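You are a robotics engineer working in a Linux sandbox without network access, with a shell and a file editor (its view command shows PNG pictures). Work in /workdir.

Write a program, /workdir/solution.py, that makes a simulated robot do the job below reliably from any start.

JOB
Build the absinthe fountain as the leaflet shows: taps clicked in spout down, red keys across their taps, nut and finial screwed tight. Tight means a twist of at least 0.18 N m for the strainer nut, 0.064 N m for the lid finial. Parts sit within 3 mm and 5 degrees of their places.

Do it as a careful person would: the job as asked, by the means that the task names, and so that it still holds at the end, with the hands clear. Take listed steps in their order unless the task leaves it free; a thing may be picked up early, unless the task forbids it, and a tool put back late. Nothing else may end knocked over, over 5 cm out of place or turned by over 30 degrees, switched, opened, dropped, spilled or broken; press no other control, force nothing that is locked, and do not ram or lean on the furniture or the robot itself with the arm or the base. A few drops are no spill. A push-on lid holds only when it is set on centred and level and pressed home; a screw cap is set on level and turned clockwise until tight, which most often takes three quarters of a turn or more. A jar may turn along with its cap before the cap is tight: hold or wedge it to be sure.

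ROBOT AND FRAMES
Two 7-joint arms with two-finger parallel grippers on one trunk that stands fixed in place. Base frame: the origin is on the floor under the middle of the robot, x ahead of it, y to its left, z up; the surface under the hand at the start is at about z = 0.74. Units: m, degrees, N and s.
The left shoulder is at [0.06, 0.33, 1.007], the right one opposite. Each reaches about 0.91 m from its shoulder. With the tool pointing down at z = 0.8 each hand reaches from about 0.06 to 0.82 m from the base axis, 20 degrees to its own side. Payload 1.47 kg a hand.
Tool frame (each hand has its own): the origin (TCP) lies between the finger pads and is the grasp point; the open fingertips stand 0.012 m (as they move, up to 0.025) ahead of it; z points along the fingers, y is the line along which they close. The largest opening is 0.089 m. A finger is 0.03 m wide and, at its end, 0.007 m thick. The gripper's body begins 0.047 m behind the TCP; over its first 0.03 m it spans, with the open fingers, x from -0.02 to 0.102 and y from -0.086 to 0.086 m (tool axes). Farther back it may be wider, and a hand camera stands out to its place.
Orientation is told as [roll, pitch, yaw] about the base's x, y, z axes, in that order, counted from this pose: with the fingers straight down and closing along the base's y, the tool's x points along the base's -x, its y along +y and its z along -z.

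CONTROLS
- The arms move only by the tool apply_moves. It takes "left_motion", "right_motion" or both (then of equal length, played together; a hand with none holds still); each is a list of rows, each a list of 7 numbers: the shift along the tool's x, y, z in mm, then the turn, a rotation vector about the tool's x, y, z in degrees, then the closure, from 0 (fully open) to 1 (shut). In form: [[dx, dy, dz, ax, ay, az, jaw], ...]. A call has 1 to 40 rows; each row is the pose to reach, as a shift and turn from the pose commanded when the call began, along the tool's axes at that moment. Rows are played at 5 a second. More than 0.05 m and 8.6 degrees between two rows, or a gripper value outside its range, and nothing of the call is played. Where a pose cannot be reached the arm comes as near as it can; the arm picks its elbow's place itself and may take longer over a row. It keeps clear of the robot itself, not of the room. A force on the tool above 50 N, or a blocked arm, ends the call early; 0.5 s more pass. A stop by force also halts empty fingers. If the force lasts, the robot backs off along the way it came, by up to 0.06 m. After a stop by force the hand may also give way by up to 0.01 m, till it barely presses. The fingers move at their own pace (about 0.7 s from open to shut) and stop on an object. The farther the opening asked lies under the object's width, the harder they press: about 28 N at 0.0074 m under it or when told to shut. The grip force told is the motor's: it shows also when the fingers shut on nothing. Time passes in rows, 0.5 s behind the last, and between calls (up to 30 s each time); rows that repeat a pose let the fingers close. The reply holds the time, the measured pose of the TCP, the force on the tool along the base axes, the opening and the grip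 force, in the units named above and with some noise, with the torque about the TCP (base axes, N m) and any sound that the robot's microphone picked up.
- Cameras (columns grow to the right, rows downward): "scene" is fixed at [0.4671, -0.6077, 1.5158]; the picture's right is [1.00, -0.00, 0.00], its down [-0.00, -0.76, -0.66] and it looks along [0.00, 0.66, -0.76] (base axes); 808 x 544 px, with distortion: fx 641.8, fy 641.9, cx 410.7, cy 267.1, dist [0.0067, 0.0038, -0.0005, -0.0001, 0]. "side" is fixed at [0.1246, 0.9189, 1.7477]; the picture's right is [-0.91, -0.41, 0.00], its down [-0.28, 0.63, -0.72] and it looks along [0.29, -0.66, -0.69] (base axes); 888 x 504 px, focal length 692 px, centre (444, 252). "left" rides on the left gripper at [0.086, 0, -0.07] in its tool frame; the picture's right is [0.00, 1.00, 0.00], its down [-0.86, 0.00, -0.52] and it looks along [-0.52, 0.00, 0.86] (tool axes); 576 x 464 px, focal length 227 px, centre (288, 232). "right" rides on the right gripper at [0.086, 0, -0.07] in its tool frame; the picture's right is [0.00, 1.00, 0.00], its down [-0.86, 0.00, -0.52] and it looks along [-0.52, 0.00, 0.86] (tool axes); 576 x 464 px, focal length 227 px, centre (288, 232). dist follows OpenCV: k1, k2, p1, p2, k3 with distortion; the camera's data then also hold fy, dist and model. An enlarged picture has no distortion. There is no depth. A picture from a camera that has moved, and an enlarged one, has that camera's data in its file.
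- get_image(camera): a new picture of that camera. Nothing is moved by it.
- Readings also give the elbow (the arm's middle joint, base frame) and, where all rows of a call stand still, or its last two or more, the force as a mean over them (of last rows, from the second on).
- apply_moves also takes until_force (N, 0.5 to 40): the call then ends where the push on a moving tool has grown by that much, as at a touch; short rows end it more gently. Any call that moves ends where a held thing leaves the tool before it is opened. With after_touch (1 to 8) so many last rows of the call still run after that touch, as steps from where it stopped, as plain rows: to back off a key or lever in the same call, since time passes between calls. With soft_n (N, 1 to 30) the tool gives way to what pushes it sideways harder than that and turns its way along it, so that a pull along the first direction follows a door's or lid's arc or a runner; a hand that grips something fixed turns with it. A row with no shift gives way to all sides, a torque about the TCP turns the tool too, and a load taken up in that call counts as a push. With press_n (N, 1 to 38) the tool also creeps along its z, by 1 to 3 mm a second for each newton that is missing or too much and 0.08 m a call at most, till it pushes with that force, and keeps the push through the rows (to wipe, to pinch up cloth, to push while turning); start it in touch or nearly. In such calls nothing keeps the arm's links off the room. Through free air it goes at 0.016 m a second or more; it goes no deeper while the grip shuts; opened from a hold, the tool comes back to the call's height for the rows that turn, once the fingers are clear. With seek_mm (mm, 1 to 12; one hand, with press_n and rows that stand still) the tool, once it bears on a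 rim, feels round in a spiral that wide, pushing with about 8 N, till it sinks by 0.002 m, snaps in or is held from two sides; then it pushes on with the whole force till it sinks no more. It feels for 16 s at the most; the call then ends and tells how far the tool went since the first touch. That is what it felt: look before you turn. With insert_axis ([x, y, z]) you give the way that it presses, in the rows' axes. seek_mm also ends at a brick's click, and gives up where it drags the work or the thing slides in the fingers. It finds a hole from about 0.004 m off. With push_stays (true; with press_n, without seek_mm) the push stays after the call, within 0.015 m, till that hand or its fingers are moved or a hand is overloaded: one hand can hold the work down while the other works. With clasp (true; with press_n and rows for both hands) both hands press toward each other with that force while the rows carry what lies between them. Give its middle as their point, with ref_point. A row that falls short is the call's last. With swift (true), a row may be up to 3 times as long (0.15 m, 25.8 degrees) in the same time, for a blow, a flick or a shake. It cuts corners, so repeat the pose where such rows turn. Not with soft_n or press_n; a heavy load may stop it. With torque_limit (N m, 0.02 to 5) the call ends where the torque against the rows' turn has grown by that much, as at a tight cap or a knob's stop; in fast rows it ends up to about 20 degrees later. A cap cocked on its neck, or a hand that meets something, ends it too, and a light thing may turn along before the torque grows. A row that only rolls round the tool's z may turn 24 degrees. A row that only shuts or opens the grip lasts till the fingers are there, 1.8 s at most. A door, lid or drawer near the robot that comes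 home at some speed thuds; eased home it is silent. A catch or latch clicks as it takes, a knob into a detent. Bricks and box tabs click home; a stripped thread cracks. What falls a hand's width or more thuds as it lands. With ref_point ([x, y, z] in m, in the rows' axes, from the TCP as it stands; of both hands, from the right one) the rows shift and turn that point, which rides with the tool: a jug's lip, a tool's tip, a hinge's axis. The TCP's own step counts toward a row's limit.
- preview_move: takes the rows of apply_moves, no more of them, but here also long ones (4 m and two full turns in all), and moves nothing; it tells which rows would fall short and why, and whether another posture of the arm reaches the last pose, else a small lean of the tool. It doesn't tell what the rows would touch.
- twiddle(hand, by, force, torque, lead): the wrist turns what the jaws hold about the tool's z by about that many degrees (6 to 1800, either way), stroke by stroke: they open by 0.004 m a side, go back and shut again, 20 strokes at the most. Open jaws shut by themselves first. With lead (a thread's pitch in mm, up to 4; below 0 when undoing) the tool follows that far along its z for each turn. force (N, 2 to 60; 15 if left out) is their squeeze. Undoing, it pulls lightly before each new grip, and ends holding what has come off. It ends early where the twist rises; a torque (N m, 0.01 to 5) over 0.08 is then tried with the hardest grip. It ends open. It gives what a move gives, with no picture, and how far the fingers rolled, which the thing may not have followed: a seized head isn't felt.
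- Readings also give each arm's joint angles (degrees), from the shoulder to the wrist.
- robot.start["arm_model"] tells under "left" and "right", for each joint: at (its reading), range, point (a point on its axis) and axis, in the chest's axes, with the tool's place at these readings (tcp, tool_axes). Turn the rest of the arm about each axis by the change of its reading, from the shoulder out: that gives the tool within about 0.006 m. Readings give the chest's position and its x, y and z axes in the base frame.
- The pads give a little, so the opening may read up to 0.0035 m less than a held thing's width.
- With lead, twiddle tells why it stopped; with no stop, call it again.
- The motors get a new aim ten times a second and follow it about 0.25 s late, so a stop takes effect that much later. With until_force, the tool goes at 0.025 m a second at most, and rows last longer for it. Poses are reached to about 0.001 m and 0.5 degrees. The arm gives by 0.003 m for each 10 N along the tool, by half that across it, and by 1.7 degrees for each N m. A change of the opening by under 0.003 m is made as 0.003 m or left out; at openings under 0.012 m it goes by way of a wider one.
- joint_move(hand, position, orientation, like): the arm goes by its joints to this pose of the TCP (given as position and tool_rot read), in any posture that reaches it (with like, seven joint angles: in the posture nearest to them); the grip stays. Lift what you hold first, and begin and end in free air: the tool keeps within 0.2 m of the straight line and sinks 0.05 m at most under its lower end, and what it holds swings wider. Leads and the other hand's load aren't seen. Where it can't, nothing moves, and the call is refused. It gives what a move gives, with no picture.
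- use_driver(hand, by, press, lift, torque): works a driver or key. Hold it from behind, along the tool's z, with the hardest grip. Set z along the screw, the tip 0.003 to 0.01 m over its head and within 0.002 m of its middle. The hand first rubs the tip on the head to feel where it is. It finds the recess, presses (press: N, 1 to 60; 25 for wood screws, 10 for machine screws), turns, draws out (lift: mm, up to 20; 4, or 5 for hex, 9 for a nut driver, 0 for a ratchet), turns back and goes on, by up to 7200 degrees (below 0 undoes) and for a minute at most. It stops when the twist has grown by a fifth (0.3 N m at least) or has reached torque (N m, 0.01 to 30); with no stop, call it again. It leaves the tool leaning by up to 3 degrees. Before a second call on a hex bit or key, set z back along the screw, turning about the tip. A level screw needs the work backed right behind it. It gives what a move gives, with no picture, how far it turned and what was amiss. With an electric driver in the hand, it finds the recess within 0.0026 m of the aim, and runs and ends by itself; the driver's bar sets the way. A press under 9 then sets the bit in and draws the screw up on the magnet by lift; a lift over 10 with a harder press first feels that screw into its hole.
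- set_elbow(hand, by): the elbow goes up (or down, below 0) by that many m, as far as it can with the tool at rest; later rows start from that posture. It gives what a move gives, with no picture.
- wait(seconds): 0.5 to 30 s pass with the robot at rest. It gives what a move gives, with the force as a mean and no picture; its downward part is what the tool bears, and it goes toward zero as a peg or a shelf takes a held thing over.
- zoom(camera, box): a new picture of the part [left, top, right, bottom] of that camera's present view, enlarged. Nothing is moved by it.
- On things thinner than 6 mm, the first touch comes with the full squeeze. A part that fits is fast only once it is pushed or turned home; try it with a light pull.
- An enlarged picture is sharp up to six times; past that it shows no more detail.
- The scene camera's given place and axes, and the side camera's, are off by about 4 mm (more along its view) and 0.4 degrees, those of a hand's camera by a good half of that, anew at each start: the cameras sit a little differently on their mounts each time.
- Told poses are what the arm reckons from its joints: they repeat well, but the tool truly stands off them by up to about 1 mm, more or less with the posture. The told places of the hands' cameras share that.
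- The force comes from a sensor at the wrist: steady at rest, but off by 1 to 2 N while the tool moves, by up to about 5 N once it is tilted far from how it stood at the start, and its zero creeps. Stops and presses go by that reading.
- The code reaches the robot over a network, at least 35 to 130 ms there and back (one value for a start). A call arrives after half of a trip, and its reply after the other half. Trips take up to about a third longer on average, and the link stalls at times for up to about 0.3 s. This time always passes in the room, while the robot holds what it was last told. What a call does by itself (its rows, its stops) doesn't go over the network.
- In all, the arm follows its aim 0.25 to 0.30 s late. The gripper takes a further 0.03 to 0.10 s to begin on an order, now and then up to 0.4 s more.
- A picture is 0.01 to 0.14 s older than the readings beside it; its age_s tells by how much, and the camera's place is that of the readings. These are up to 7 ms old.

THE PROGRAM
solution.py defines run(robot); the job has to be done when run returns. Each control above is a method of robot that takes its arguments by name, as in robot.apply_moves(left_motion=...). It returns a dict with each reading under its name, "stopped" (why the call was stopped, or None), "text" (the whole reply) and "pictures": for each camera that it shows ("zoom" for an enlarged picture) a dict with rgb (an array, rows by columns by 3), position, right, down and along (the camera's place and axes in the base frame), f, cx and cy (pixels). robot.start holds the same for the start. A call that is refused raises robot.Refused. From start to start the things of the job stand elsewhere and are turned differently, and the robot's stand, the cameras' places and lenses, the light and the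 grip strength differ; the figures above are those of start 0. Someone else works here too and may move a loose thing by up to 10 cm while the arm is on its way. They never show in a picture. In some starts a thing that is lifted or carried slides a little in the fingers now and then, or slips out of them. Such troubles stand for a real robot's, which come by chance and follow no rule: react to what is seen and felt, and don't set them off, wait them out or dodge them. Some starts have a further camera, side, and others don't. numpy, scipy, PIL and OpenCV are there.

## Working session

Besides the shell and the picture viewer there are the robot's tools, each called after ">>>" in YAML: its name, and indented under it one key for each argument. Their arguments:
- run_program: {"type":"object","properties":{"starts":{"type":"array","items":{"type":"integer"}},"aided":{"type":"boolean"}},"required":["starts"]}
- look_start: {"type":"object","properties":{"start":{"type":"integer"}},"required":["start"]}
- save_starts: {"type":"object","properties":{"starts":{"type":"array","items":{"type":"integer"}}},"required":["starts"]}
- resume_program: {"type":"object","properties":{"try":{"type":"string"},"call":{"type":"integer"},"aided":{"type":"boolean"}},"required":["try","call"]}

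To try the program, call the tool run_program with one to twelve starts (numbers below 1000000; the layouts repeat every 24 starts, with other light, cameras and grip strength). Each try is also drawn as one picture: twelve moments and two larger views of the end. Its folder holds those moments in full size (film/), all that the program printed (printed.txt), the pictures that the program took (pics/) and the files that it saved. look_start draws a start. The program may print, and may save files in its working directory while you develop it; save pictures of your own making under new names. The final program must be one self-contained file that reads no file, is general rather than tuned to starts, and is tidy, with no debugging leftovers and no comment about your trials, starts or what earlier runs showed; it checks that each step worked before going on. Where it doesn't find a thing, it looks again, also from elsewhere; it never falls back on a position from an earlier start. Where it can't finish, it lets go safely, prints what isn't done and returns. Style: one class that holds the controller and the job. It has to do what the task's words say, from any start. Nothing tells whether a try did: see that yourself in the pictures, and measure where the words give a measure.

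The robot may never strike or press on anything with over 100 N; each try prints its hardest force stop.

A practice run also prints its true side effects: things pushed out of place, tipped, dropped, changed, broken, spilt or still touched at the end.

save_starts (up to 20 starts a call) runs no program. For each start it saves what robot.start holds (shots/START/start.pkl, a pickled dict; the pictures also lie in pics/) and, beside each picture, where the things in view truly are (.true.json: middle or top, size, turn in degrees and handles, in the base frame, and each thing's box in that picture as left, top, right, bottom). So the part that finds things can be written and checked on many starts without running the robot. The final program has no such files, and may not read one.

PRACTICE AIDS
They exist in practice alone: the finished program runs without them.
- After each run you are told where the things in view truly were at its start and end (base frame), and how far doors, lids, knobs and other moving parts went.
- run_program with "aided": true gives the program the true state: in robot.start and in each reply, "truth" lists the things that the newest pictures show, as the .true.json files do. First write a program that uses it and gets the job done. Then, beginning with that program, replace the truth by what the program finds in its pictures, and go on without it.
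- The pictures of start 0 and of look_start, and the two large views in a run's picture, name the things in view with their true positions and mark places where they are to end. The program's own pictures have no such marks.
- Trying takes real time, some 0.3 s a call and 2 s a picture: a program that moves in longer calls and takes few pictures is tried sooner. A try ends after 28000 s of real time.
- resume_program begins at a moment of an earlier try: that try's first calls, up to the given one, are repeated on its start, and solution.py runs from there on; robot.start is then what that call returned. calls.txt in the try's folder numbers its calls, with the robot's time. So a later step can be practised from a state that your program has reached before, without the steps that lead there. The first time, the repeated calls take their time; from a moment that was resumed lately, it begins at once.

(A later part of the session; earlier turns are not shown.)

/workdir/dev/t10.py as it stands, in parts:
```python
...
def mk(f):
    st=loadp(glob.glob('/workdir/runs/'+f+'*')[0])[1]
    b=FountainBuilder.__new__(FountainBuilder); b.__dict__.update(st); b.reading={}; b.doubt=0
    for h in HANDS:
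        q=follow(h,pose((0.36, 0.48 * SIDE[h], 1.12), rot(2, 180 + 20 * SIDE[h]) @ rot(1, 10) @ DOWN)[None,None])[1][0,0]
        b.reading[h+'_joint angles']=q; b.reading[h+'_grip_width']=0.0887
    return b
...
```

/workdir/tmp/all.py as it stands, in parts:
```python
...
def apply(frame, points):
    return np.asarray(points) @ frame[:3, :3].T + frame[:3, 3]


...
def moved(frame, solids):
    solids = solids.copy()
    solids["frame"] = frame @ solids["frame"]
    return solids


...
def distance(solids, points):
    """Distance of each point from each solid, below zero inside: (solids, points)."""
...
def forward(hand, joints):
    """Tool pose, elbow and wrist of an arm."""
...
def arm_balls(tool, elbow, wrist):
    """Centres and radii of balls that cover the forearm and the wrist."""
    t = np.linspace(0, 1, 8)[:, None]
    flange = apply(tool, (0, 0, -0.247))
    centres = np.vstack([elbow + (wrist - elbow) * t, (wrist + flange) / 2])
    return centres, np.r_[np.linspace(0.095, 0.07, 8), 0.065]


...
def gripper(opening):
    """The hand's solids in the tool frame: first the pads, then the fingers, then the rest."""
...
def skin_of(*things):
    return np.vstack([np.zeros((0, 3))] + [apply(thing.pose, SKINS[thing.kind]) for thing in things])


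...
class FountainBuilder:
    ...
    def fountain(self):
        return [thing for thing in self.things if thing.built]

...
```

```bash
cd /workdir; cat src/b_robot.py src/f_builder.py
```

```text
# ---------------------------------------------------------------- the robot's body

HANDS = ("left", "right")
OTHER = {"left": "right", "right": "left"}
SIDE = {"left": 1.0, "right": -1.0}
SHOULDER = {hand: np.array([0.06, 0.33 * SIDE[hand], 1.007]) for hand in HANDS}
UPPER_ARM = np.array([0.0525, 0.0, 0.293])
FOREARM = np.array([-0.0775, 0.0, 0.3425])
WRIST = np.array([-0.076, 0.0, 0.2468])
JOINT_LOW = np.array([-165.0, -105, -165, 38, -165, -80, -168])
JOINT_HIGH = np.array([165.0, 105, 165, 170, 165, 155, 168])
DOWN = np.diag([-1.0, 1.0, -1.0])
FULL_OPENING = 88.7
PAYLOAD = 14
CAMERA = pose((0.086, 0, -0.07), rot(1, -31.1) @ rot(2, 90))
BALL = np.vstack([circle(np.cos(a), np.sin(a), 0.35) for a in np.linspace(-1.4, 1.4, 9)])
PEDESTALS = np.vstack([SHOULDER[hand] - Z * drop + 0.08 * BALL for hand in HANDS for drop in np.arange(0, 0.3, 0.05)])


def mirror(hand):
    return np.array([-SIDE[hand], 1] * 3 + [-SIDE[hand]])


def forward(hand, joints):
    """Tool pose, elbow and wrist of an arm."""
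    q = np.asarray(joints, float) * mirror(hand)
    r = rot(2, q[..., 0]) @ rot(1, q[..., 1]) @ rot(2, q[..., 2])
    elbow = SHOULDER[hand] + r @ UPPER_ARM
    r = r @ rot(1, q[..., 3])
    wrist = elbow + r @ FOREARM
    r = r @ rot(2, q[..., 4]) @ rot(1, q[..., 5])
    return pose(wrist + r @ WRIST, r @ rot(2, q[..., 6] + 180)), elbow, wrist


def inverse(hand, tools):
    """Postures that reach the tool poses, two for each value tried for the last joint: (strain, joints)."""
    q7 = np.arange(-165.0, 165.1, 7.5)
    d = np.einsum("nji,nj->ni", tools[:, :3, :3], tools[:, :3, 3] - SHOULDER[hand])
    d6 = np.einsum("kij,nj->nki", rot(2, q7 + 180), d) - WRIST
    a, b = np.linalg.norm(UPPER_ARM), np.linalg.norm(FOREARM)
    bend = ((d6 ** 2).sum(-1) - a * a - b * b) / (2 * a * b)
    n, k = np.nonzero(np.abs(bend) < 1)
    d6 = d6[n, k]
    q4 = np.degrees(np.arccos(bend[n, k]) + np.arctan2(*UPPER_ARM[::2]) - np.arctan2(*FOREARM[::2]))
    d4 = rot(1, -q4) @ UPPER_ARM + FOREARM
    ratio = d4[:, 2] / np.hypot(d6[:, 0], d6[:, 2])
    keep = np.tile(np.nonzero(np.abs(ratio) < 1)[0], 2)
    sign = np.repeat([1.0, -1.0], len(keep) // 2)
    strain, joints = np.full((len(tools), 2 * len(q7)), np.inf), np.zeros((len(tools), 2 * len(q7), 7))
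    n, slot, q7, q4, d4, d6 = n[keep], 2 * k[keep] + (sign < 0), q7[k[keep]], q4[keep], d4[keep], d6[keep]
    q6 = wrap(np.degrees(sign * np.arccos(ratio[keep]) - np.arctan2(d6[:, 0], d6[:, 2])))
    q5 = wrap(180 - heading(np.einsum("nij,nj->ni", rot(1, q6), d6)))
    r = tools[n, :3, :3] @ rot(2, -q7 - 180) @ rot(1, -q6) @ rot(2, -q5) @ rot(1, -q4)
    q1 = heading(r[:, :, 2])
    q2 = np.degrees(np.arccos(np.clip(r[:, 2, 2], -1, 1)))
    q3 = np.degrees(np.arctan2(r[:, 2, 1], -r[:, 2, 0]))
    back = np.abs(q3) > 90
    q = np.stack([wrap(q1 + 180 * back), np.where(back, -q2, q2), wrap(q3 + 180 * back), q4, q5, q6, q7], 1)
    spare = np.minimum(q - JOINT_LOW, JOINT_HIGH - q)
    effort = 3 * (0.3 - (r @ UPPER_ARM)[:, 2]) + np.abs(q5) / 150 + np.abs(q[:, 2]) / 300
    effort += (np.maximum(30 - spare, 0) ** 2).sum(1) / 900
    strain[n, slot], joints[n, slot] = np.where((spare > 0).all(1), effort, np.inf), q * mirror(hand)
    return strain, joints


def follow(hand, ways):
    """The easiest posture for each way, which is a few tool poses near each other: (strain, joints at each pose)."""
    strain, joints = inverse(hand, ways.reshape(-1, 4, 4))
    strain, joints = strain.reshape(*ways.shape[:2], -1).max(1), joints.reshape(*ways.shape[:2], -1, 7)
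    strain[np.ptp(joints[..., 4:], axis=1).max(-1) > 40] = np.inf
    best, each = strain.argmin(1), np.arange(len(ways))
    return strain[each, best], joints[each, :, best]


def arm_balls(tool, elbow, wrist):
    """Centres and radii of balls that cover the forearm and the wrist."""
    t = np.linspace(0, 1, 8)[:, None]
    flange = apply(tool, (0, 0, -0.247))
    centres = np.vstack([elbow + (wrist - elbow) * t, (wrist + flange) / 2])
    return centres, np.r_[np.linspace(0.095, 0.07, 8), 0.065]


def fingertip(opening):
    """How far the fingertips stand ahead of the TCP (mm)."""
    return np.sqrt(54.7 ** 2 - (opening / 2 - 9) ** 2) - 29.6


def link(a, b, width, depth):
    """A bar of the finger linkage from (y, z) to (y, z)."""
    span = np.subtract(b, a)
    frame = shift(0, *a) @ turn(0, heading(span))
    return moved(frame, box("black", (-depth, depth), (-width, np.linalg.norm(span) + width), (-width, width)))


def pads(opening):
    y, tip = opening / 2, fingertip(opening)
    pad = join(box("black", (-15, 15), (y, y + 2), (tip - 37, tip - 1)),
               box("black", (-16, 16), (y + 2, y + 7), (tip - 38, tip)))
    return join(pad, moved(turn(2, 180), pad))


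@lru_cache(None)
def gripper(opening):
    """The hand's solids in the tool frame: first the pads, then the fingers, then the rest."""
    y, tip = opening / 2, fingertip(opening)
    pivot = (y + 11, tip - 46)
    finger = join(box("black", (-9, 9), (y + 7, y + 15), (tip - 46, tip - 9)),
                  link(pivot, (20, -75.6), 6.5, 15), link(pivot, (y + 40, tip - 70), 7, 8),
                  link((y + 40, tip - 70), (35, -90), 7, 7))
    return join(pads(opening), finger, moved(turn(2, 180), finger),
                box("white", (-27, 27), (-53, 53), (-80, -47)), box("white", (-39, 39), (-53, 53), (-155, -80)),
                rod("white", 45, -260, -155), box("black", (-56, -29), (-20, 20), (-116, -79)),
                moved(CAMERA, join(box("black", (-14, 14), (-14, 14), (-27, -2)))),
                moved(shift(37, 0, -120) @ turn(1, 57), box("black", (-5, 5), (-8, 8), (0, 60))))


@lru_cache(None)
def hand_skin(opening):
    return surface(gripper(opening), 6 * MM)


def upper_arm(hand, joints):
    """Points on an arm between shoulder and elbow."""
    return (np.linspace(SHOULDER[hand], forward(hand, joints)[1], 6)[:, None] + 0.09 * BALL).reshape(-1, 3)


def arm_skin(hand, joints, opening):
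    """Points on an arm and its hand."""
    tool, elbow, wrist = forward(hand, joints)
    centres, radii = arm_balls(tool, elbow, wrist)
    return np.vstack([apply(tool, hand_skin(opening)), (centres[:, None] + radii[:, None, None] * BALL).reshape(-1, 3)])


# ---------------------------------------------------------------- the controller and the job

class Setback(Exception):
    """Something went wrong that calls for a fresh look and another try."""


class OutOfReach(Setback):
    """No hand can get at a part or its seat."""


class Refusal(Setback):
    """The robot has refused a call."""


# Besides setbacks, what odd pictures or readings can bring about in the sums.
MISHAPS = (Setback, ValueError, IndexError, ArithmeticError, cv2.error)


class FountainBuilder:
    def __init__(self, robot):
        self.robot, self.reading = robot, robot.start
        self.random = np.random.default_rng(0)
        self.lenses = {hand: robot.start["pictures"][hand] for hand in HANDS}
        self.cameras = {}
        self.grips = {hand: None for hand in HANDS}
        self.held = {hand: None for hand in HANDS}
        self.jaws = {hand: FULL_OPENING for hand in HANDS}
        self.aim = {hand: self.tool(hand) for hand in HANDS}
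        self.things = []
        self.area = np.array(WORKSPACE)
        self.clutter = cells(WORKSPACE, 15 * MM, TABLE + 0.2).reshape(-1, 3)
        self.snaps = 0
        self.doubt = 0.0
        self.surveyed = False
        self.square = None
        self.key_out_of_reach = False

    # ------------------------------------------------------------ readings

    def tool(self, hand):
        turned = Rotation.from_euler("xyz", self.reading[hand + "_tool_rot"], degrees=True).as_matrix()
        return pose(self.reading[hand + "_position"], turned @ DOWN)

    def joints(self, hand):
        return np.array(self.reading[hand + "_joint angles"], float)

    def opening(self, hand):
        return min(round(self.reading[hand + "_grip_width"] / MM), FULL_OPENING)

    def force(self, hand):
        return np.array(self.reading[hand + "_ft_force"])

    def twist(self, hand, thing):
        """The torque on a hand about the axis of an upright thing."""
        return self.reading[hand + "_moment"][2] + np.cross((self.tool(hand) - thing.pose)[:3, 3], self.force(hand))[2]

    def mean_twist(self, hand, thing):
        twists = []
        for _ in range(3):
            self.rest()
            twists.append(self.twist(hand, thing))
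        return np.mean(twists)

    def command(self, control, **arguments):
        """Calls a control, keeps its readings and notices what has left a hand. Tells whether it was stopped."""
        try:
            self.reading = getattr(self.robot, control)(**arguments)
        except self.robot.Refused as refusal:
            raise Refusal(f"{control} was refused: {refusal}") from refusal
        stopped = self.reading["stopped"] or ""
        self.snaps += "snap" in self.reading["text"]
        for hand, hold in self.held.items():
            if hold:
                hold.thing.pose = self.tool(hand) @ hold.offset
                if self.opening(hand) < 2 or ("left the tool" in stopped and hand in stopped):
                    self.held[hand] = None
                    raise Setback(f"the {hold.thing.kind} slipped out of the {hand} hand")
        return bool(stopped)

    def rest(self, seconds=0.5):
        self.command("wait", seconds=seconds)

    def report(self, text):
        print(f"{self.reading['clock']:.0f} s: {text}")

    def all(self, kind):
        return [thing for thing in self.things if thing.kind == kind]

    def loose(self, kind):
        return [thing for thing in self.all(kind) if not thing.built]

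    def fountain(self):
        return [thing for thing in self.things if thing.built]

    @property
    def foot(self):
        return self.all("foot")[0]

    # ------------------------------------------------------------ moving

    def play(self, ways, **options):
        """Plays rows for one hand or both, given as tool poses or as (tool pose, opening). Tells whether it was stopped."""
        motions = {}
        for hand, rows in ways.items():
            motion = motions[hand + "_motion"] = []
            for row in rows:
                tool, self.jaws[hand] = row if isinstance(row, tuple) else (row, self.jaws[hand])
                d, r = difference(self.aim[hand], tool)
                motion.append([*(d / MM).tolist(), *r.tolist(), float(np.clip(1 - self.jaws[hand] / FULL_OPENING, 0, 1))])
            self.aim[hand] = tool
        stopped = True
        try:
            stopped = self.command("apply_moves", **motions, **options)
        finally:
            if stopped or "press_n" in options:
                self.aim.update({hand: self.tool(hand) for hand in ways})
        return stopped

    def move(self, hand, goal, step=15 * MM, swing=5.0, **options):
        """Moves the tool straight to the goal, with the grip as it is. Tells whether it stopped short."""
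        tools = between(self.aim[hand], goal, step, swing)
        if any(self.play({hand: tools[first:first + 40]}, **options) for first in range(0, len(tools), 40)):
            return True
        d, r = difference(self.tool(hand), goal)
        if np.linalg.norm(d) < 4 * MM and np.linalg.norm(r) < 3:
            return False
        self.aim[hand] = self.tool(hand)
        return True

    def relax(self, *hands):
        """Takes the aim of these hands back to where they really are, so that they stop pushing."""
        self.play({hand: [pose((self.tool(hand) - self.aim[hand])[:3, 3] * t) @ self.aim[hand] for t in (0.3, 0.6, 1)] for hand in hands})

    def set_jaws(self, hand, opening):
        if opening:
            self.held[hand] = None
        self.play({hand: [(self.aim[hand], opening)] * 2})

    def world(self, hand, *without, extra=()):
        """The points that this hand has to keep off."""
        without += (self.held[hand] and self.held[hand].thing,)
        things = [thing for thing in self.things if not any(thing is other for other in without)]
        other = OTHER[hand]
        robot = [PEDESTALS, upper_arm(other, self.joints(other)), arm_skin(other, self.joints(other), self.opening(other))]
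        return cKDTree(np.vstack([self.clutter, skin_of(*things), *robot, *extra]))

    def load(self, hand):
        """The hand's solids and those of what it holds, in the tool frame."""
        hold = self.held[hand]
        return join(gripper(self.opening(hand)), moved(hold.offset, SHAPES[hold.thing.kind]) if hold else NOTHING)

    def pass_to(self, hand, goal):
        """Turns the joints evenly to a posture. Tells whether the robot went along."""
        start = self.joints(hand)
        count = int(np.ceil((np.abs(goal - start) / (35, 35, 50, 45, 60, 60, 120)).max() - 0.005))
        for q in np.linspace(start, goal, count + 1)[1:]:
            tool = forward(hand, q)[0]
            turned = Rotation.from_matrix(tool[:3, :3] @ DOWN).as_euler("xyz", degrees=True)
            stopped = True
            try:
                stopped = self.command("joint_move", hand=hand, position=tool[:3, 3].tolist(), orientation=turned.tolist(), like=q.tolist())
            except Refusal:
                return False
            finally:
                self.aim[hand] = self.tool(hand) if stopped else tool
            if stopped:
                raise Setback(f"the {hand} arm was stopped on its way")
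        return True

    def find_way(self, hand, joints):
        """Takes the arm to a posture, round everything that is known. Tells whether it got there."""
        solids, world = self.load(hand), self.world(hand)
        for spread in (0, 12, 25, 40):
            way = route(hand, self.joints(hand), joints, solids, world, self.random, spread)
            if way and all(self.pass_to(hand, goal) for goal in way):
                return True
        return False

    def travel(self, hand, joints):
        if not self.find_way(hand, joints):
            raise Setback(f"no way for the {hand} arm")

    def park(self, hand):
        out_of_the_way = pose((0.36, 0.48 * SIDE[hand], 1.12), rot(2, 180 + 20 * SIDE[hand]) @ rot(1, 10) @ DOWN)
        self.travel(hand, follow(hand, out_of_the_way[None, None])[1][0, 0])

    def approach(self, stance):
        """Takes an empty hand to where it stands back from its grip, with the jaws wide enough to see past."""
        roomy = room(stance.hand, stance.joints[2], gripper(50), self.world(stance.hand)) > 5 * MM
        self.set_jaws(stance.hand, max(opening_for(stance.grip), 50 * roomy))
        self.travel(stance.hand, stance.joints[2])

    def reach_round(self, hand, tool, grip):
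        """Brings the open pads to the tool pose."""
        self.move(hand, tool @ shift(z=-BACK_OFF + 5))
        self.set_jaws(hand, opening_for(grip))
        self.grips[hand] = grip
        stopped = self.move(hand, tool @ shift(z=-8), step=5 * MM, until_force=6)
        stopped = stopped or self.move(hand, tool, step=2 * MM, until_force=6)
        if stopped and np.linalg.norm(difference(self.tool(hand), tool)[0]) > 2 * MM:
            raise Setback(f"the {hand} hand met something before it could grip")

    def close_on(self, hand, tool, grip):
        self.reach_round(hand, tool, grip)
        self.set_jaws(hand, 0)
        self.check_grip(hand)

    def shaky(self, hand):
        """Whether the held thing has slid far from where it was gripped."""
        return np.linalg.norm((self.held[hand].offset @ self.grips[hand].tool)[:3, 3]) > 12 * MM

    def check_grip(self, hand):
        width = self.grips[hand].width
        if not -4 < self.opening(hand) - width < 3:
            raise Setback(f"the {hand} hand closed to {self.opening(hand)} mm instead of {width}")

    def release(self, hand):
        """Lets go and backs off along the fingers, unless the hand is free already."""
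        grip, self.grips[hand] = self.grips[hand], None
        if grip:
            self.set_jaws(hand, opening_for(grip))
            if self.play({hand: between(self.aim[hand], self.aim[hand] @ shift(z=-BACK_OFF), 8 * MM, 5)}):
                raise Setback(f"the {hand} hand was caught as it drew back")
```

```bash
cd /workdir; cat dev/x_knock.py; cat dev/t10.py; grep -n "joint_move" runs/076_start75/calls.txt | head -20; cat runs/076_start75/printed.txt | head -40
```

```text
def lidpos(b):
    T = b.robot._r.get_image(camera="scene")["truth"]; T = T.get("things", []) if isinstance(T, dict) else T
    return [(t.get("centre"), t.get("yaw")) for t in T if t["name"] == "fountain lid"]
_cmd = Dev.command
def command(self, control, **a):
    q0 = self.joints(a["hand"]) if control == "joint_move" else None
    r = _cmd(self, control, **a)
    if control == "joint_move":
        h = a["hand"]; w = cKDTree(skin_of(*self.fountain())); q1 = self.joints(h)
        gaps = [round(room(h, q, self.load(h), w) / MM) for q in np.linspace(q0, q1, 21)]
        log(f"Q {h} from {q0.round().tolist()} like {np.round(a['like']).tolist()} off {(q1 - a['like']).round(1).tolist()} gaps {gaps if min(gaps) < 15 else ''}")
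    if self.robot.n < 1260 and control != "wait": log(f"X #{self.robot.n} {lidpos(self)}")
    return r
Dev.command = command
def main(b):
    b.key_out_of_reach = False
    b.build(); b.stand_clear()
from lib import *
import copy,time
def mk(f):
    st=loadp(glob.glob('/workdir/runs/'+f+'*')[0])[1]
    b=FountainBuilder.__new__(FountainBuilder); b.__dict__.update(st); b.reading={}; b.doubt=0
    for h in HANDS:
        q=follow(h,pose((0.36, 0.48 * SIDE[h], 1.12), rot(2, 180 + 20 * SIDE[h]) @ rot(1, 10) @ DOWN)[None,None])[1][0,0]
        b.reading[h+'_joint angles']=q; b.reading[h+'_grip_width']=0.0887
    return b
lean=lambda T: round(angle(T[:3,2],-Z))
if __name__=='__main__':
  for f in sys.argv[1:]:
    b=mk(f); t=time.time(); c=b.foot.pose[:3,3]
    try:
        left=90; o=''
        while left:
            P=next(filter(None,(b.plan_sweep(s) for s in range(left,0,-30))),None)
            if not P: o+='NONE'; break
            p,v=P.push,P.pivot; o+=f'[{P.sweep} push {p.hand} lean {lean(p.tool)} at {heading(p.tool[:3,3]-c):.0f}; pivot {lean(v.tool)} {P.ahead}]'; left-=P.sweep
            b.relocate(b.foot,about(c,4-P.sweep)@b.foot.pose)
    except Setback as e: o=str(e)
    print(f,c.round(2),o,f'{time.time()-t:.0f}s',[(round(heading(k.pose[:3,3]-c)),len(b.any_seatings(k,[k.seat]))) for k in b.all('key')],flush=True)
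1:1 1.6 s joint_move
2:2 3.0 s joint_move
3:3 4.4 s joint_move
4:4 5.8 s joint_move
5:5 8.2 s joint_move
6:6 10.6 s joint_move
13:13 16.7 s joint_move
16:16 20.5 s joint_move
19:19 23.1 s joint_move
20:20 24.3 s joint_move
21:21 25.9 s joint_move
22:22 28.0 s joint_move
29:29 34.1 s joint_move
32:32 37.0 s joint_move
35:35 69.2 s joint_move
36:36 71.2 s joint_move
37:37 74.5 s joint_move
38:38 76.6 s joint_move
39:39 79.6 s joint_move
40:40 81.7 s joint_move
2380 s: the lid doesn't lie as it was put
2530 s: the lid isn't seen in its place
2654 s: the lid is off its seat: 6.2 mm, 6.3 degrees
2683 s: the right hand closed to 0 mm instead of 22
2797 s: the lid isn't seen in its place
3028 s: no lid was found
3262 s: no lid was found
3482 s: no lid was found
3712 s: no lid was found
3714 s: not done: lid, finial
calls 1810 real 4399 cpu 834
```

```bash
cd /workdir; sed -n 1250,1262p runs/076_start75/calls.txt; grep -n "^.*Q \|X #125[2-9]" runs/076_start75/log.txt | head -30 | cut -c1-330
```

```text
1250 2339.7 s joint_move
1251 2339.8 s get_image
1252 2341.2 s joint_move
1253 2341.2 s get_image
1254 2342.7 s joint_move
1255 2342.9 s get_image
1256 2344.0 s wait
1257 2344.0 s zoom
1258 2345.5 s apply_moves
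1259 2345.5 s get_image
1260 2346.7 s apply_moves
1261 2346.8 s get_image
1262 2349.4 s apply_moves
3:Q left from [31.0, 30.0, 0.0, 56.0, 0.0, 85.0, -1.0] like [2.0, -2.0, -0.0, 91.0, 1.0, 82.0, -4.0] off [11.1, 0.1, -10.7, -0.1, -0.4, -0.0, 0.5] gaps 
6:Q left from [13.0, -2.0, -11.0, 91.0, 0.0, 82.0, -4.0] like [-27.0, -35.0, -0.0, 126.0, 1.0, 79.0, -8.0] off [-0.6, -0.2, 0.4, 0.2, 0.5, -0.2, -0.3] gaps 
9:Q right from [-1.0, -19.0, 35.0, 135.0, -3.0, 16.0, -120.0] like [-14.0, -27.0, 17.0, 131.0, -1.0, 48.0, -64.0] off [0.8, 0.1, -0.8, 0.0, -0.3, -0.2, -0.0] gaps 
12:Q right from [-13.0, -27.0, 16.0, 131.0, -1.0, 47.0, -64.0] like [-27.0, -35.0, -0.0, 126.0, 1.0, 79.0, -8.0] off [-1.1, -0.2, 0.6, 0.2, 0.6, -0.1, -0.5] gaps 
18:Q right from [-28.0, -35.0, 1.0, 126.0, 2.0, 79.0, -8.0] like [3.0, -22.0, -17.0, 129.0, 1.0, 66.0, 11.0] off [-0.8, 0.1, 0.7, 0.1, 0.1, -0.3, 0.0] gaps 
21:Q right from [3.0, -22.0, -16.0, 129.0, 1.0, 66.0, 11.0] like [35.0, -8.0, -34.0, 132.0, -0.0, 52.0, 30.0] off [-2.2, 0.4, 2.1, -0.1, 0.6, -0.0, -0.5] gaps 
24:Q right from [33.0, -8.0, -32.0, 132.0, 0.0, 52.0, 29.0] like [67.0, 5.0, -51.0, 136.0, -1.0, 39.0, 49.0] off [-2.8, 0.1, 2.7, -0.2, -0.5, 0.1, 0.5] gaps 
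27:Q right from [64.0, 5.0, -48.0, 136.0, -2.0, 39.0, 49.0] like [99.0, 19.0, -68.0, 139.0, -2.0, 25.0, 68.0] off [-0.6, -0.3, 0.5, 0.0, -0.6, -0.2, 0.3] gaps 
39:X #1252 [([0.622, -0.01, 1.022], 49.0)]
41:X #1253 [([0.622, -0.01, 1.022], 49.0)]
43:X #1254 [([0.622, -0.01, 1.022], 49.0)]
45:Q right from [89.0, 21.0, -61.0, 137.0, 1.0, 24.0, 65.0] like [91.0, 18.0, -63.0, 135.0, -4.0, 27.0, 68.0] off [-0.8, -0.4, 0.6, 0.1, -1.0, -0.1, 0.7] gaps 
46:X #1255 [([0.622, -0.01, 1.022], 49.0)]
48:Q right from [90.0, 18.0, -62.0, 135.0, -4.0, 27.0, 68.0] like [102.0, 14.0, -83.0, 129.0, -13.0, 3.0, -38.0] off [-0.8, -0.4, 0.6, -0.2, -2.9, 0.1, 2.1] gaps 
49:X #1256 [([0.662, -0.001, 1.029], -29.0)]
51:Q right from [101.0, 13.0, -82.0, 128.0, -16.0, 3.0, -35.0] like [92.0, 27.0, -75.0, 132.0, -19.0, -46.0, -142.0] off [-0.3, 0.8, -0.3, -0.0, -0.4, -0.7, 0.8] gaps [15, 15, 15, 15, 15, 15, 13, 13, 15, 15, 15, 15, 15, 15, 15, 15, 15, 15, 15, 15, 15]
52:X #1257 [([0.662, -0.001, 1.029], -29.0)]
54:X #1258 [([0.662, -0.001, 1.029], -29.0)]
56:Q left from [-28.0, -35.0, 0.0, 126.0, 2.0, 79.0, -8.0] like [-16.0, -4.0, 13.0, 99.0, 13.0, 77.0, 22.0] off [-3.4, 0.0, 3.5, -0.0, 0.3, -0.1, -0.0] gaps 
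58:Q left from [-19.0, -4.0, 17.0, 99.0, 13.0, 77.0, 22.0] like [-3.0, 27.0, 26.0, 72.0, 23.0, 75.0, 52.0] off [0.1, 0.0, -0.1, -0.2, 0.1, 0.2, -0.2] gaps 
61:Q left from [-3.0, 27.0, 26.0, 72.0, 24.0, 75.0, 52.0] like [24.0, 25.0, 5.0, 58.0, 5.0, 79.0, -0.0] off [-0.7, -0.1, 0.9, 0.1, -0.4, -0.1, 0.0] gaps 
66:Q left from [23.0, 25.0, 6.0, 58.0, 5.0, 79.0, 0.0] like [-2.0, -5.0, 3.0, 92.0, 3.0, 79.0, -4.0] off [8.8, 0.2, -8.2, -0.2, -0.7, 0.0, 0.4] gaps 
68:Q left from [7.0, -5.0, -5.0, 92.0, 2.0, 79.0, -3.0] like [-27.0, -35.0, -0.0, 126.0, 1.0, 79.0, -8.0] off [-0.7, 0.1, 0.6, -0.0, 0.4, -0.0, -0.3] gaps 
71:Q right from [92.0, 28.0, -76.0, 132.0, -19.0, -47.0, -142.0] like [96.0, 21.0, -71.0, 109.0, -19.0, -19.0, -142.0] off [0.2, 0.8, -1.6, -0.4, -4.1, -0.6, 4.6] gaps 
73:Q right from [96.0, 22.0, -73.0, 108.0, -23.0, -19.0, -138.0] like [68.0, 33.0, -33.0, 99.0, -11.0, 4.0, -76.0] off [-0.3, 0.0, 0.3, -0.1, -0.8, 0.2, 0.7] gaps 
75:Q right from [68.0, 33.0, -32.0, 99.0, -12.0, 4.0, -76.0] like [40.0, 43.0, 7.0, 90.0, -0.0, 27.0, -15.0] off [-0.7, 0.2, 0.7, -0.1, -0.7, 0.1, 0.2] gaps 
77:Q left from [-28.0, -35.0, 0.0, 126.0, 2.0, 79.0, -8.0] like [-26.0, -9.0, 10.0, 111.0, 10.0, 82.0, 22.0] off [-0.4, 0.4, 0.6, -0.5, 0.0, 0.3, 0.3] gaps 
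79:Q left from [-26.0, -9.0, 11.0, 110.0, 10.0, 83.0, 23.0] like [-24.0, 16.0, 20.0, 96.0, 18.0, 86.0, 52.0] off [3.7, -0.2, -4.4, -0.1, 1.2, 0.4, -1.0] gaps 
81:Q left from [-20.0, 16.0, 16.0, 96.0, 20.0, 86.0, 52.0] like [-19.0, 28.0, 20.0, 97.0, 16.0, 72.0, 52.0] off [1.2, 0.1, -1.5, -0.3, 0.8, 0.5, -0.6] gaps 
89:Q right from [38.0, 37.0, 9.0, 97.0, -0.0, 27.0, -15.0] like [14.0, 7.0, 28.0, 119.0, 5.0, 35.0, -22.0] off [1.6, -0.2, -1.7, 0.2, 0.7, -0.2, -0.7] gaps 
```

```bash
cd /workdir; cat > dev/t22.py <<'E'
from t10 import *
b=mk('075_start75/s1237')
q0=np.array([101,13,-82,128,-16,3,-35.]);q1=np.array([92,27,-75,132,-19,-46,-142.])
P=skin_of(*b.fountain())
S=gripper(12)
for t in np.linspace(0,1,21):
    q=q0+(q1-q0)*t
    T,e,w=forward('right',q)
    M=moved(T,S)
    d=[distance(M[i:i+1],P).min() for i in range(len(M))]
    c,r=arm_balls(T,e,w)
    g=cKDTree(P).query(c)[0]-r
    i=int(np.argmin(d))
    pi=P[distance(M[i:i+1],P).ravel().argmin()]
    print(f'{t:.2f}',(T[:3,3]*1000).round(),'solid',i,round(d[i]*1000),'ball',g.argmin(),round(g.min()*1000),'pt',(pi*1000).round(),'in tool',(apply(np.linalg.inv(T),pi)*1000).round())
E
cd dev; python3 t22.py
```

```text
0.00 [ 625. -111. 1020.] solid 3 26 ball 8 179 pt [ 625.  -65. 1006.] in tool [ 40. -23.  13.]
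0.05 [ 627. -106. 1025.] solid 3 23 ball 8 179 pt [ 628.  -64. 1006.] in tool [ 37. -21.  17.]
0.10 [ 629. -102. 1029.] solid 3 19 ball 8 178 pt [ 631.  -64. 1006.] in tool [ 34. -20.  21.]
0.15 [ 630.  -97. 1034.] solid 3 16 ball 8 177 pt [ 637.  -62. 1006.] in tool [ 32. -18.  26.]
0.20 [ 631.  -92. 1038.] solid 3 14 ball 8 177 pt [ 637.  -62. 1006.] in tool [ 28. -20.  27.]
0.25 [ 632.  -87. 1042.] solid 3 14 ball 8 176 pt [ 640.  -61. 1006.] in tool [ 26. -21.  31.]
0.30 [ 632.  -82. 1046.] solid 3 15 ball 8 175 pt [ 639.  -59. 1007.] in tool [ 26. -23.  30.]
0.35 [ 632.  -77. 1050.] solid 3 16 ball 8 175 pt [ 637.  -55. 1010.] in tool [ 28. -23.  29.]
0.40 [ 631.  -72. 1054.] solid 3 17 ball 7 173 pt [ 639.  -51. 1012.] in tool [ 29. -22.  31.]
0.45 [ 630.  -67. 1058.] solid 3 18 ball 7 172 pt [ 637.  -47. 1015.] in tool [ 31. -21.  29.]
0.50 [ 629.  -62. 1062.] solid 3 20 ball 7 171 pt [ 640.  -46. 1015.] in tool [ 31. -23.  33.]
0.55 [ 628.  -57. 1065.] solid 3 22 ball 7 170 pt [ 639.  -43. 1016.] in tool [ 33. -24.  33.]
0.60 [ 626.  -53. 1068.] solid 1 23 ball 7 169 pt [ 621.  -13. 1047.] in tool [39. 16. 15.]
0.65 [ 624.  -48. 1071.] solid 1 20 ball 7 168 pt [ 621.  -13. 1047.] in tool [36. 13. 17.]
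0.70 [ 622.  -43. 1074.] solid 1 18 ball 7 166 pt [ 621.  -13. 1047.] in tool [34. 11. 18.]
0.75 [ 619.  -38. 1077.] solid 1 16 ball 7 165 pt [ 621.  -13. 1047.] in tool [32.  8. 19.]
0.80 [ 616.  -34. 1079.] solid 1 16 ball 7 165 pt [ 622.  -12. 1047.] in tool [32.  6. 23.]
0.85 [ 613.  -29. 1082.] solid 1 16 ball 7 164 pt [ 622.  -12. 1047.] in tool [31.  3. 24.]
0.90 [ 609.  -25. 1084.] solid 1 17 ball 7 163 pt [ 621.  -10. 1047.] in tool [32.  2. 26.]
0.95 [ 605.  -21. 1086.] solid 3 18 ball 7 162 pt [ 621.  -13. 1047.] in tool [34. -4. 25.]
1.00 [ 601.  -17. 1087.] solid 3 20 ball 7 161 pt [ 622.  -12. 1047.] in tool [35. -5. 28.]
```

```bash
cd /workdir/dev; sed -i 's/^q0=.*/q0=np.array([90,18,-62,135,-4,27,68.]);q1=np.array([101,13.4,-82,128.5,-16,3,-35.5])/' t22.py; python3 t22.py; sed -n 36,53p ../runs/076_start75/log.txt | cut -c1-300
```

```text
0.00 [ 501. -143.  835.] solid 12 68 ball 8 134 pt [518. -11. 882.] in tool [ -40. -119.  -64.]
0.05 [ 509. -141.  843.] solid 12 66 ball 8 135 pt [518. -11. 882.] in tool [ -37. -118.  -56.]
0.10 [ 517. -138.  851.] solid 13 59 ball 8 136 pt [584. -49. 947.] in tool [  60. -108.  -80.]
0.15 [ 525. -136.  859.] solid 13 52 ball 8 137 pt [584. -49. 949.] in tool [ 63. -99. -74.]
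0.20 [ 532. -134.  867.] solid 13 47 ball 8 138 pt [581. -47. 955.] in tool [ 64. -92. -72.]
0.25 [ 540. -132.  875.] solid 13 43 ball 8 139 pt [579. -45. 960.] in tool [ 65. -86. -70.]
0.30 [ 547. -130.  884.] solid 13 40 ball 8 141 pt [579. -45. 969.] in tool [ 68. -79. -70.]
0.35 [ 554. -129.  893.] solid 16 33 ball 8 143 pt [ 614.  -65. 1006.] in tool [112. -46. -77.]
0.40 [ 560. -127.  901.] solid 16 24 ball 8 145 pt [ 614.  -65. 1006.] in tool [107. -37. -69.]
0.45 [ 567. -125.  910.] solid 16 16 ball 8 147 pt [ 614.  -65. 1006.] in tool [102. -29. -61.]
0.50 [ 573. -124.  919.] solid 16 14 ball 8 149 pt [ 613.  -62. 1007.] in tool [ 97. -25. -55.]
0.55 [ 579. -122.  929.] solid 16 16 ball 8 151 pt [ 612.  -53. 1013.] in tool [ 97. -26. -54.]
0.60 [ 585. -121.  938.] solid 3 18 ball 8 154 pt [606. -84. 921.] in tool [ 26. -28.  26.]
0.65 [ 591. -119.  947.] solid 3 18 ball 8 156 pt [610. -84. 921.] in tool [ 21. -29.  33.]
0.70 [ 596. -118.  957.] solid 3 23 ball 8 159 pt [614. -84. 921.] in tool [ 16. -31.  39.]
0.75 [ 601. -117.  966.] solid 16 25 ball 8 162 pt [ 612.  -20. 1036.] in tool [109. -25. -44.]
0.80 [ 606. -116.  976.] solid 16 29 ball 8 165 pt [ 610.  -18. 1036.] in tool [106. -24. -39.]
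0.85 [ 611. -115.  985.] solid 12 30 ball 8 168 pt [ 584.  -52. 1006.] in tool [ 52. -38. -31.]
0.90 [ 615. -114.  995.] solid 3 30 ball 8 171 pt [622. -63. 980.] in tool [ 43. -27.  18.]
0.95 [ 619. -114. 1005.] solid 3 29 ball 8 174 pt [ 616.  -65. 1003.] in tool [ 44. -20.   3.]
1.00 [ 623. -113. 1015.] solid 3 28 ball 8 178 pt [ 622.  -65. 1003.] in tool [ 43. -22.  11.]
#1251 2349.4 apply [(10,[0.0,0.0,47.0,0.0,0.0,-0.0,0.6])] {'until_force': 6} r p=[492.8,-150.1,777.2] r=[-0.1,20.0,145.6] F=[-0.1,0.1,0.8] M=[0.03,0.04,0.01] w=36.8  
X #1251 [([0.622, -0.01, 1.022], 49.0)]
#1252 2350.9 apply [(4,[-0.0,-0.0,8.0,0.0,-0.0,-0.0,0.6])] {'until_force': 6} r p=[495.3,-151.5,769.6] r=[-0.1,20.0,145.6] F=[-0.1,0.0,0.6] M=[0.02,0.04,0.01] w=36.8  
X #1252 [([0.622, -0.01, 1.022], 49.0)]
#1253 2352.4 apply [(2,[0.0,0.0,0.0,0.0,-0.0,0.0,1.0])]  r p=[495.1,-151.5,769.4] r=[-0.1,19.9,145.6] F=[-0.2,0.1,0.6] M=[0.0,0.05,0.01] w=22.7  
X #1253 [([0.622, -0.01, 1.022], 49.0)]
#1254 2354.6 apply [(8,[15.4,-0.0,-42.3,0.0,-0.0,0.0,1.0])]  r p=[495.2,-151.9,814.4] r=[0.0,19.9,145.6] F=[-0.2,-0.2,0.2] M=[0.05,0.02,0.01] w=22.7  
X #1254 [([0.622, -0.01, 1.022], 49.0)]
#1255 2356.2 joint   r p=[500.5,-148.4,833.7] r=[0.0,19.9,145.6] F=[0.0,0.0,0.0] M=[0.01,0.04,-0.01] w=22.7  
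Q right from [89.0, 21.0, -61.0, 137.0, 1.0, 24.0, 65.0] like [91.0, 18.0, -63.0, 135.0, -4.0, 27.0, 68.0] off [-0.8, -0.4, 0.6, 0.1, -1.0, -0.1, 0.7] gaps 
X #1255 [([0.622, -0.01, 1.022], 49.0)]
#1256 2359.1 joint   r p=[624.1,-116.3,1015.0] r=[46.5,14.8,-98.0] F=[-0.1,0.1,0.1] M=[-0.01,0.07,-0.01] w=22.7  
Q right from [90.0, 18.0, -62.0, 135.0, -4.0, 27.0, 68.0] like [102.0, 14.0, -83.0, 129.0, -13.0, 3.0, -38.0] off [-0.8, -0.4, 0.6, -0.2, -2.9, 0.1, 2.1] gaps 
X #1256 [([0.662, -0.001, 1.029], -29.0)]
#1257 2362.6 joint   r p=[602.9,-21.3,1088.9] r=[-0.4,-80.2,29.0] F=[0.2,0.0,0.6] M=[-0.08,0.16,0.02] w=22.7  
Q right from [101.0, 13.0, -82.0, 128.0, -16.0, 3.0, -35.0] like [92.0, 27.0, -75.0, 132.0, -19.0, -46.0, -142.0] off [-0.3, 0.8, -0.3, -0.0, -0.4, -0.7, 0.8] gaps [15, 15, 15, 15, 15, 15, 13, 13, 15, 15, 15, 15, 15, 15, 15, 15, 15, 15, 15, 15, 15]
X #1257 [([0.662, -0.001, 1.029], -29.0)]
#1258 2364.5 apply [(6,[22.7,-0.0,4.0,-0.0,-0.0,0.0,1.0])] {'until_force': 4} r p=[602.7,-20.7,1066.1] r=[-0.1,-80.2,28.7] F=[0.1,0.2,0.2] M=[-0.06,0.11,-0.01] w=22.7  
```

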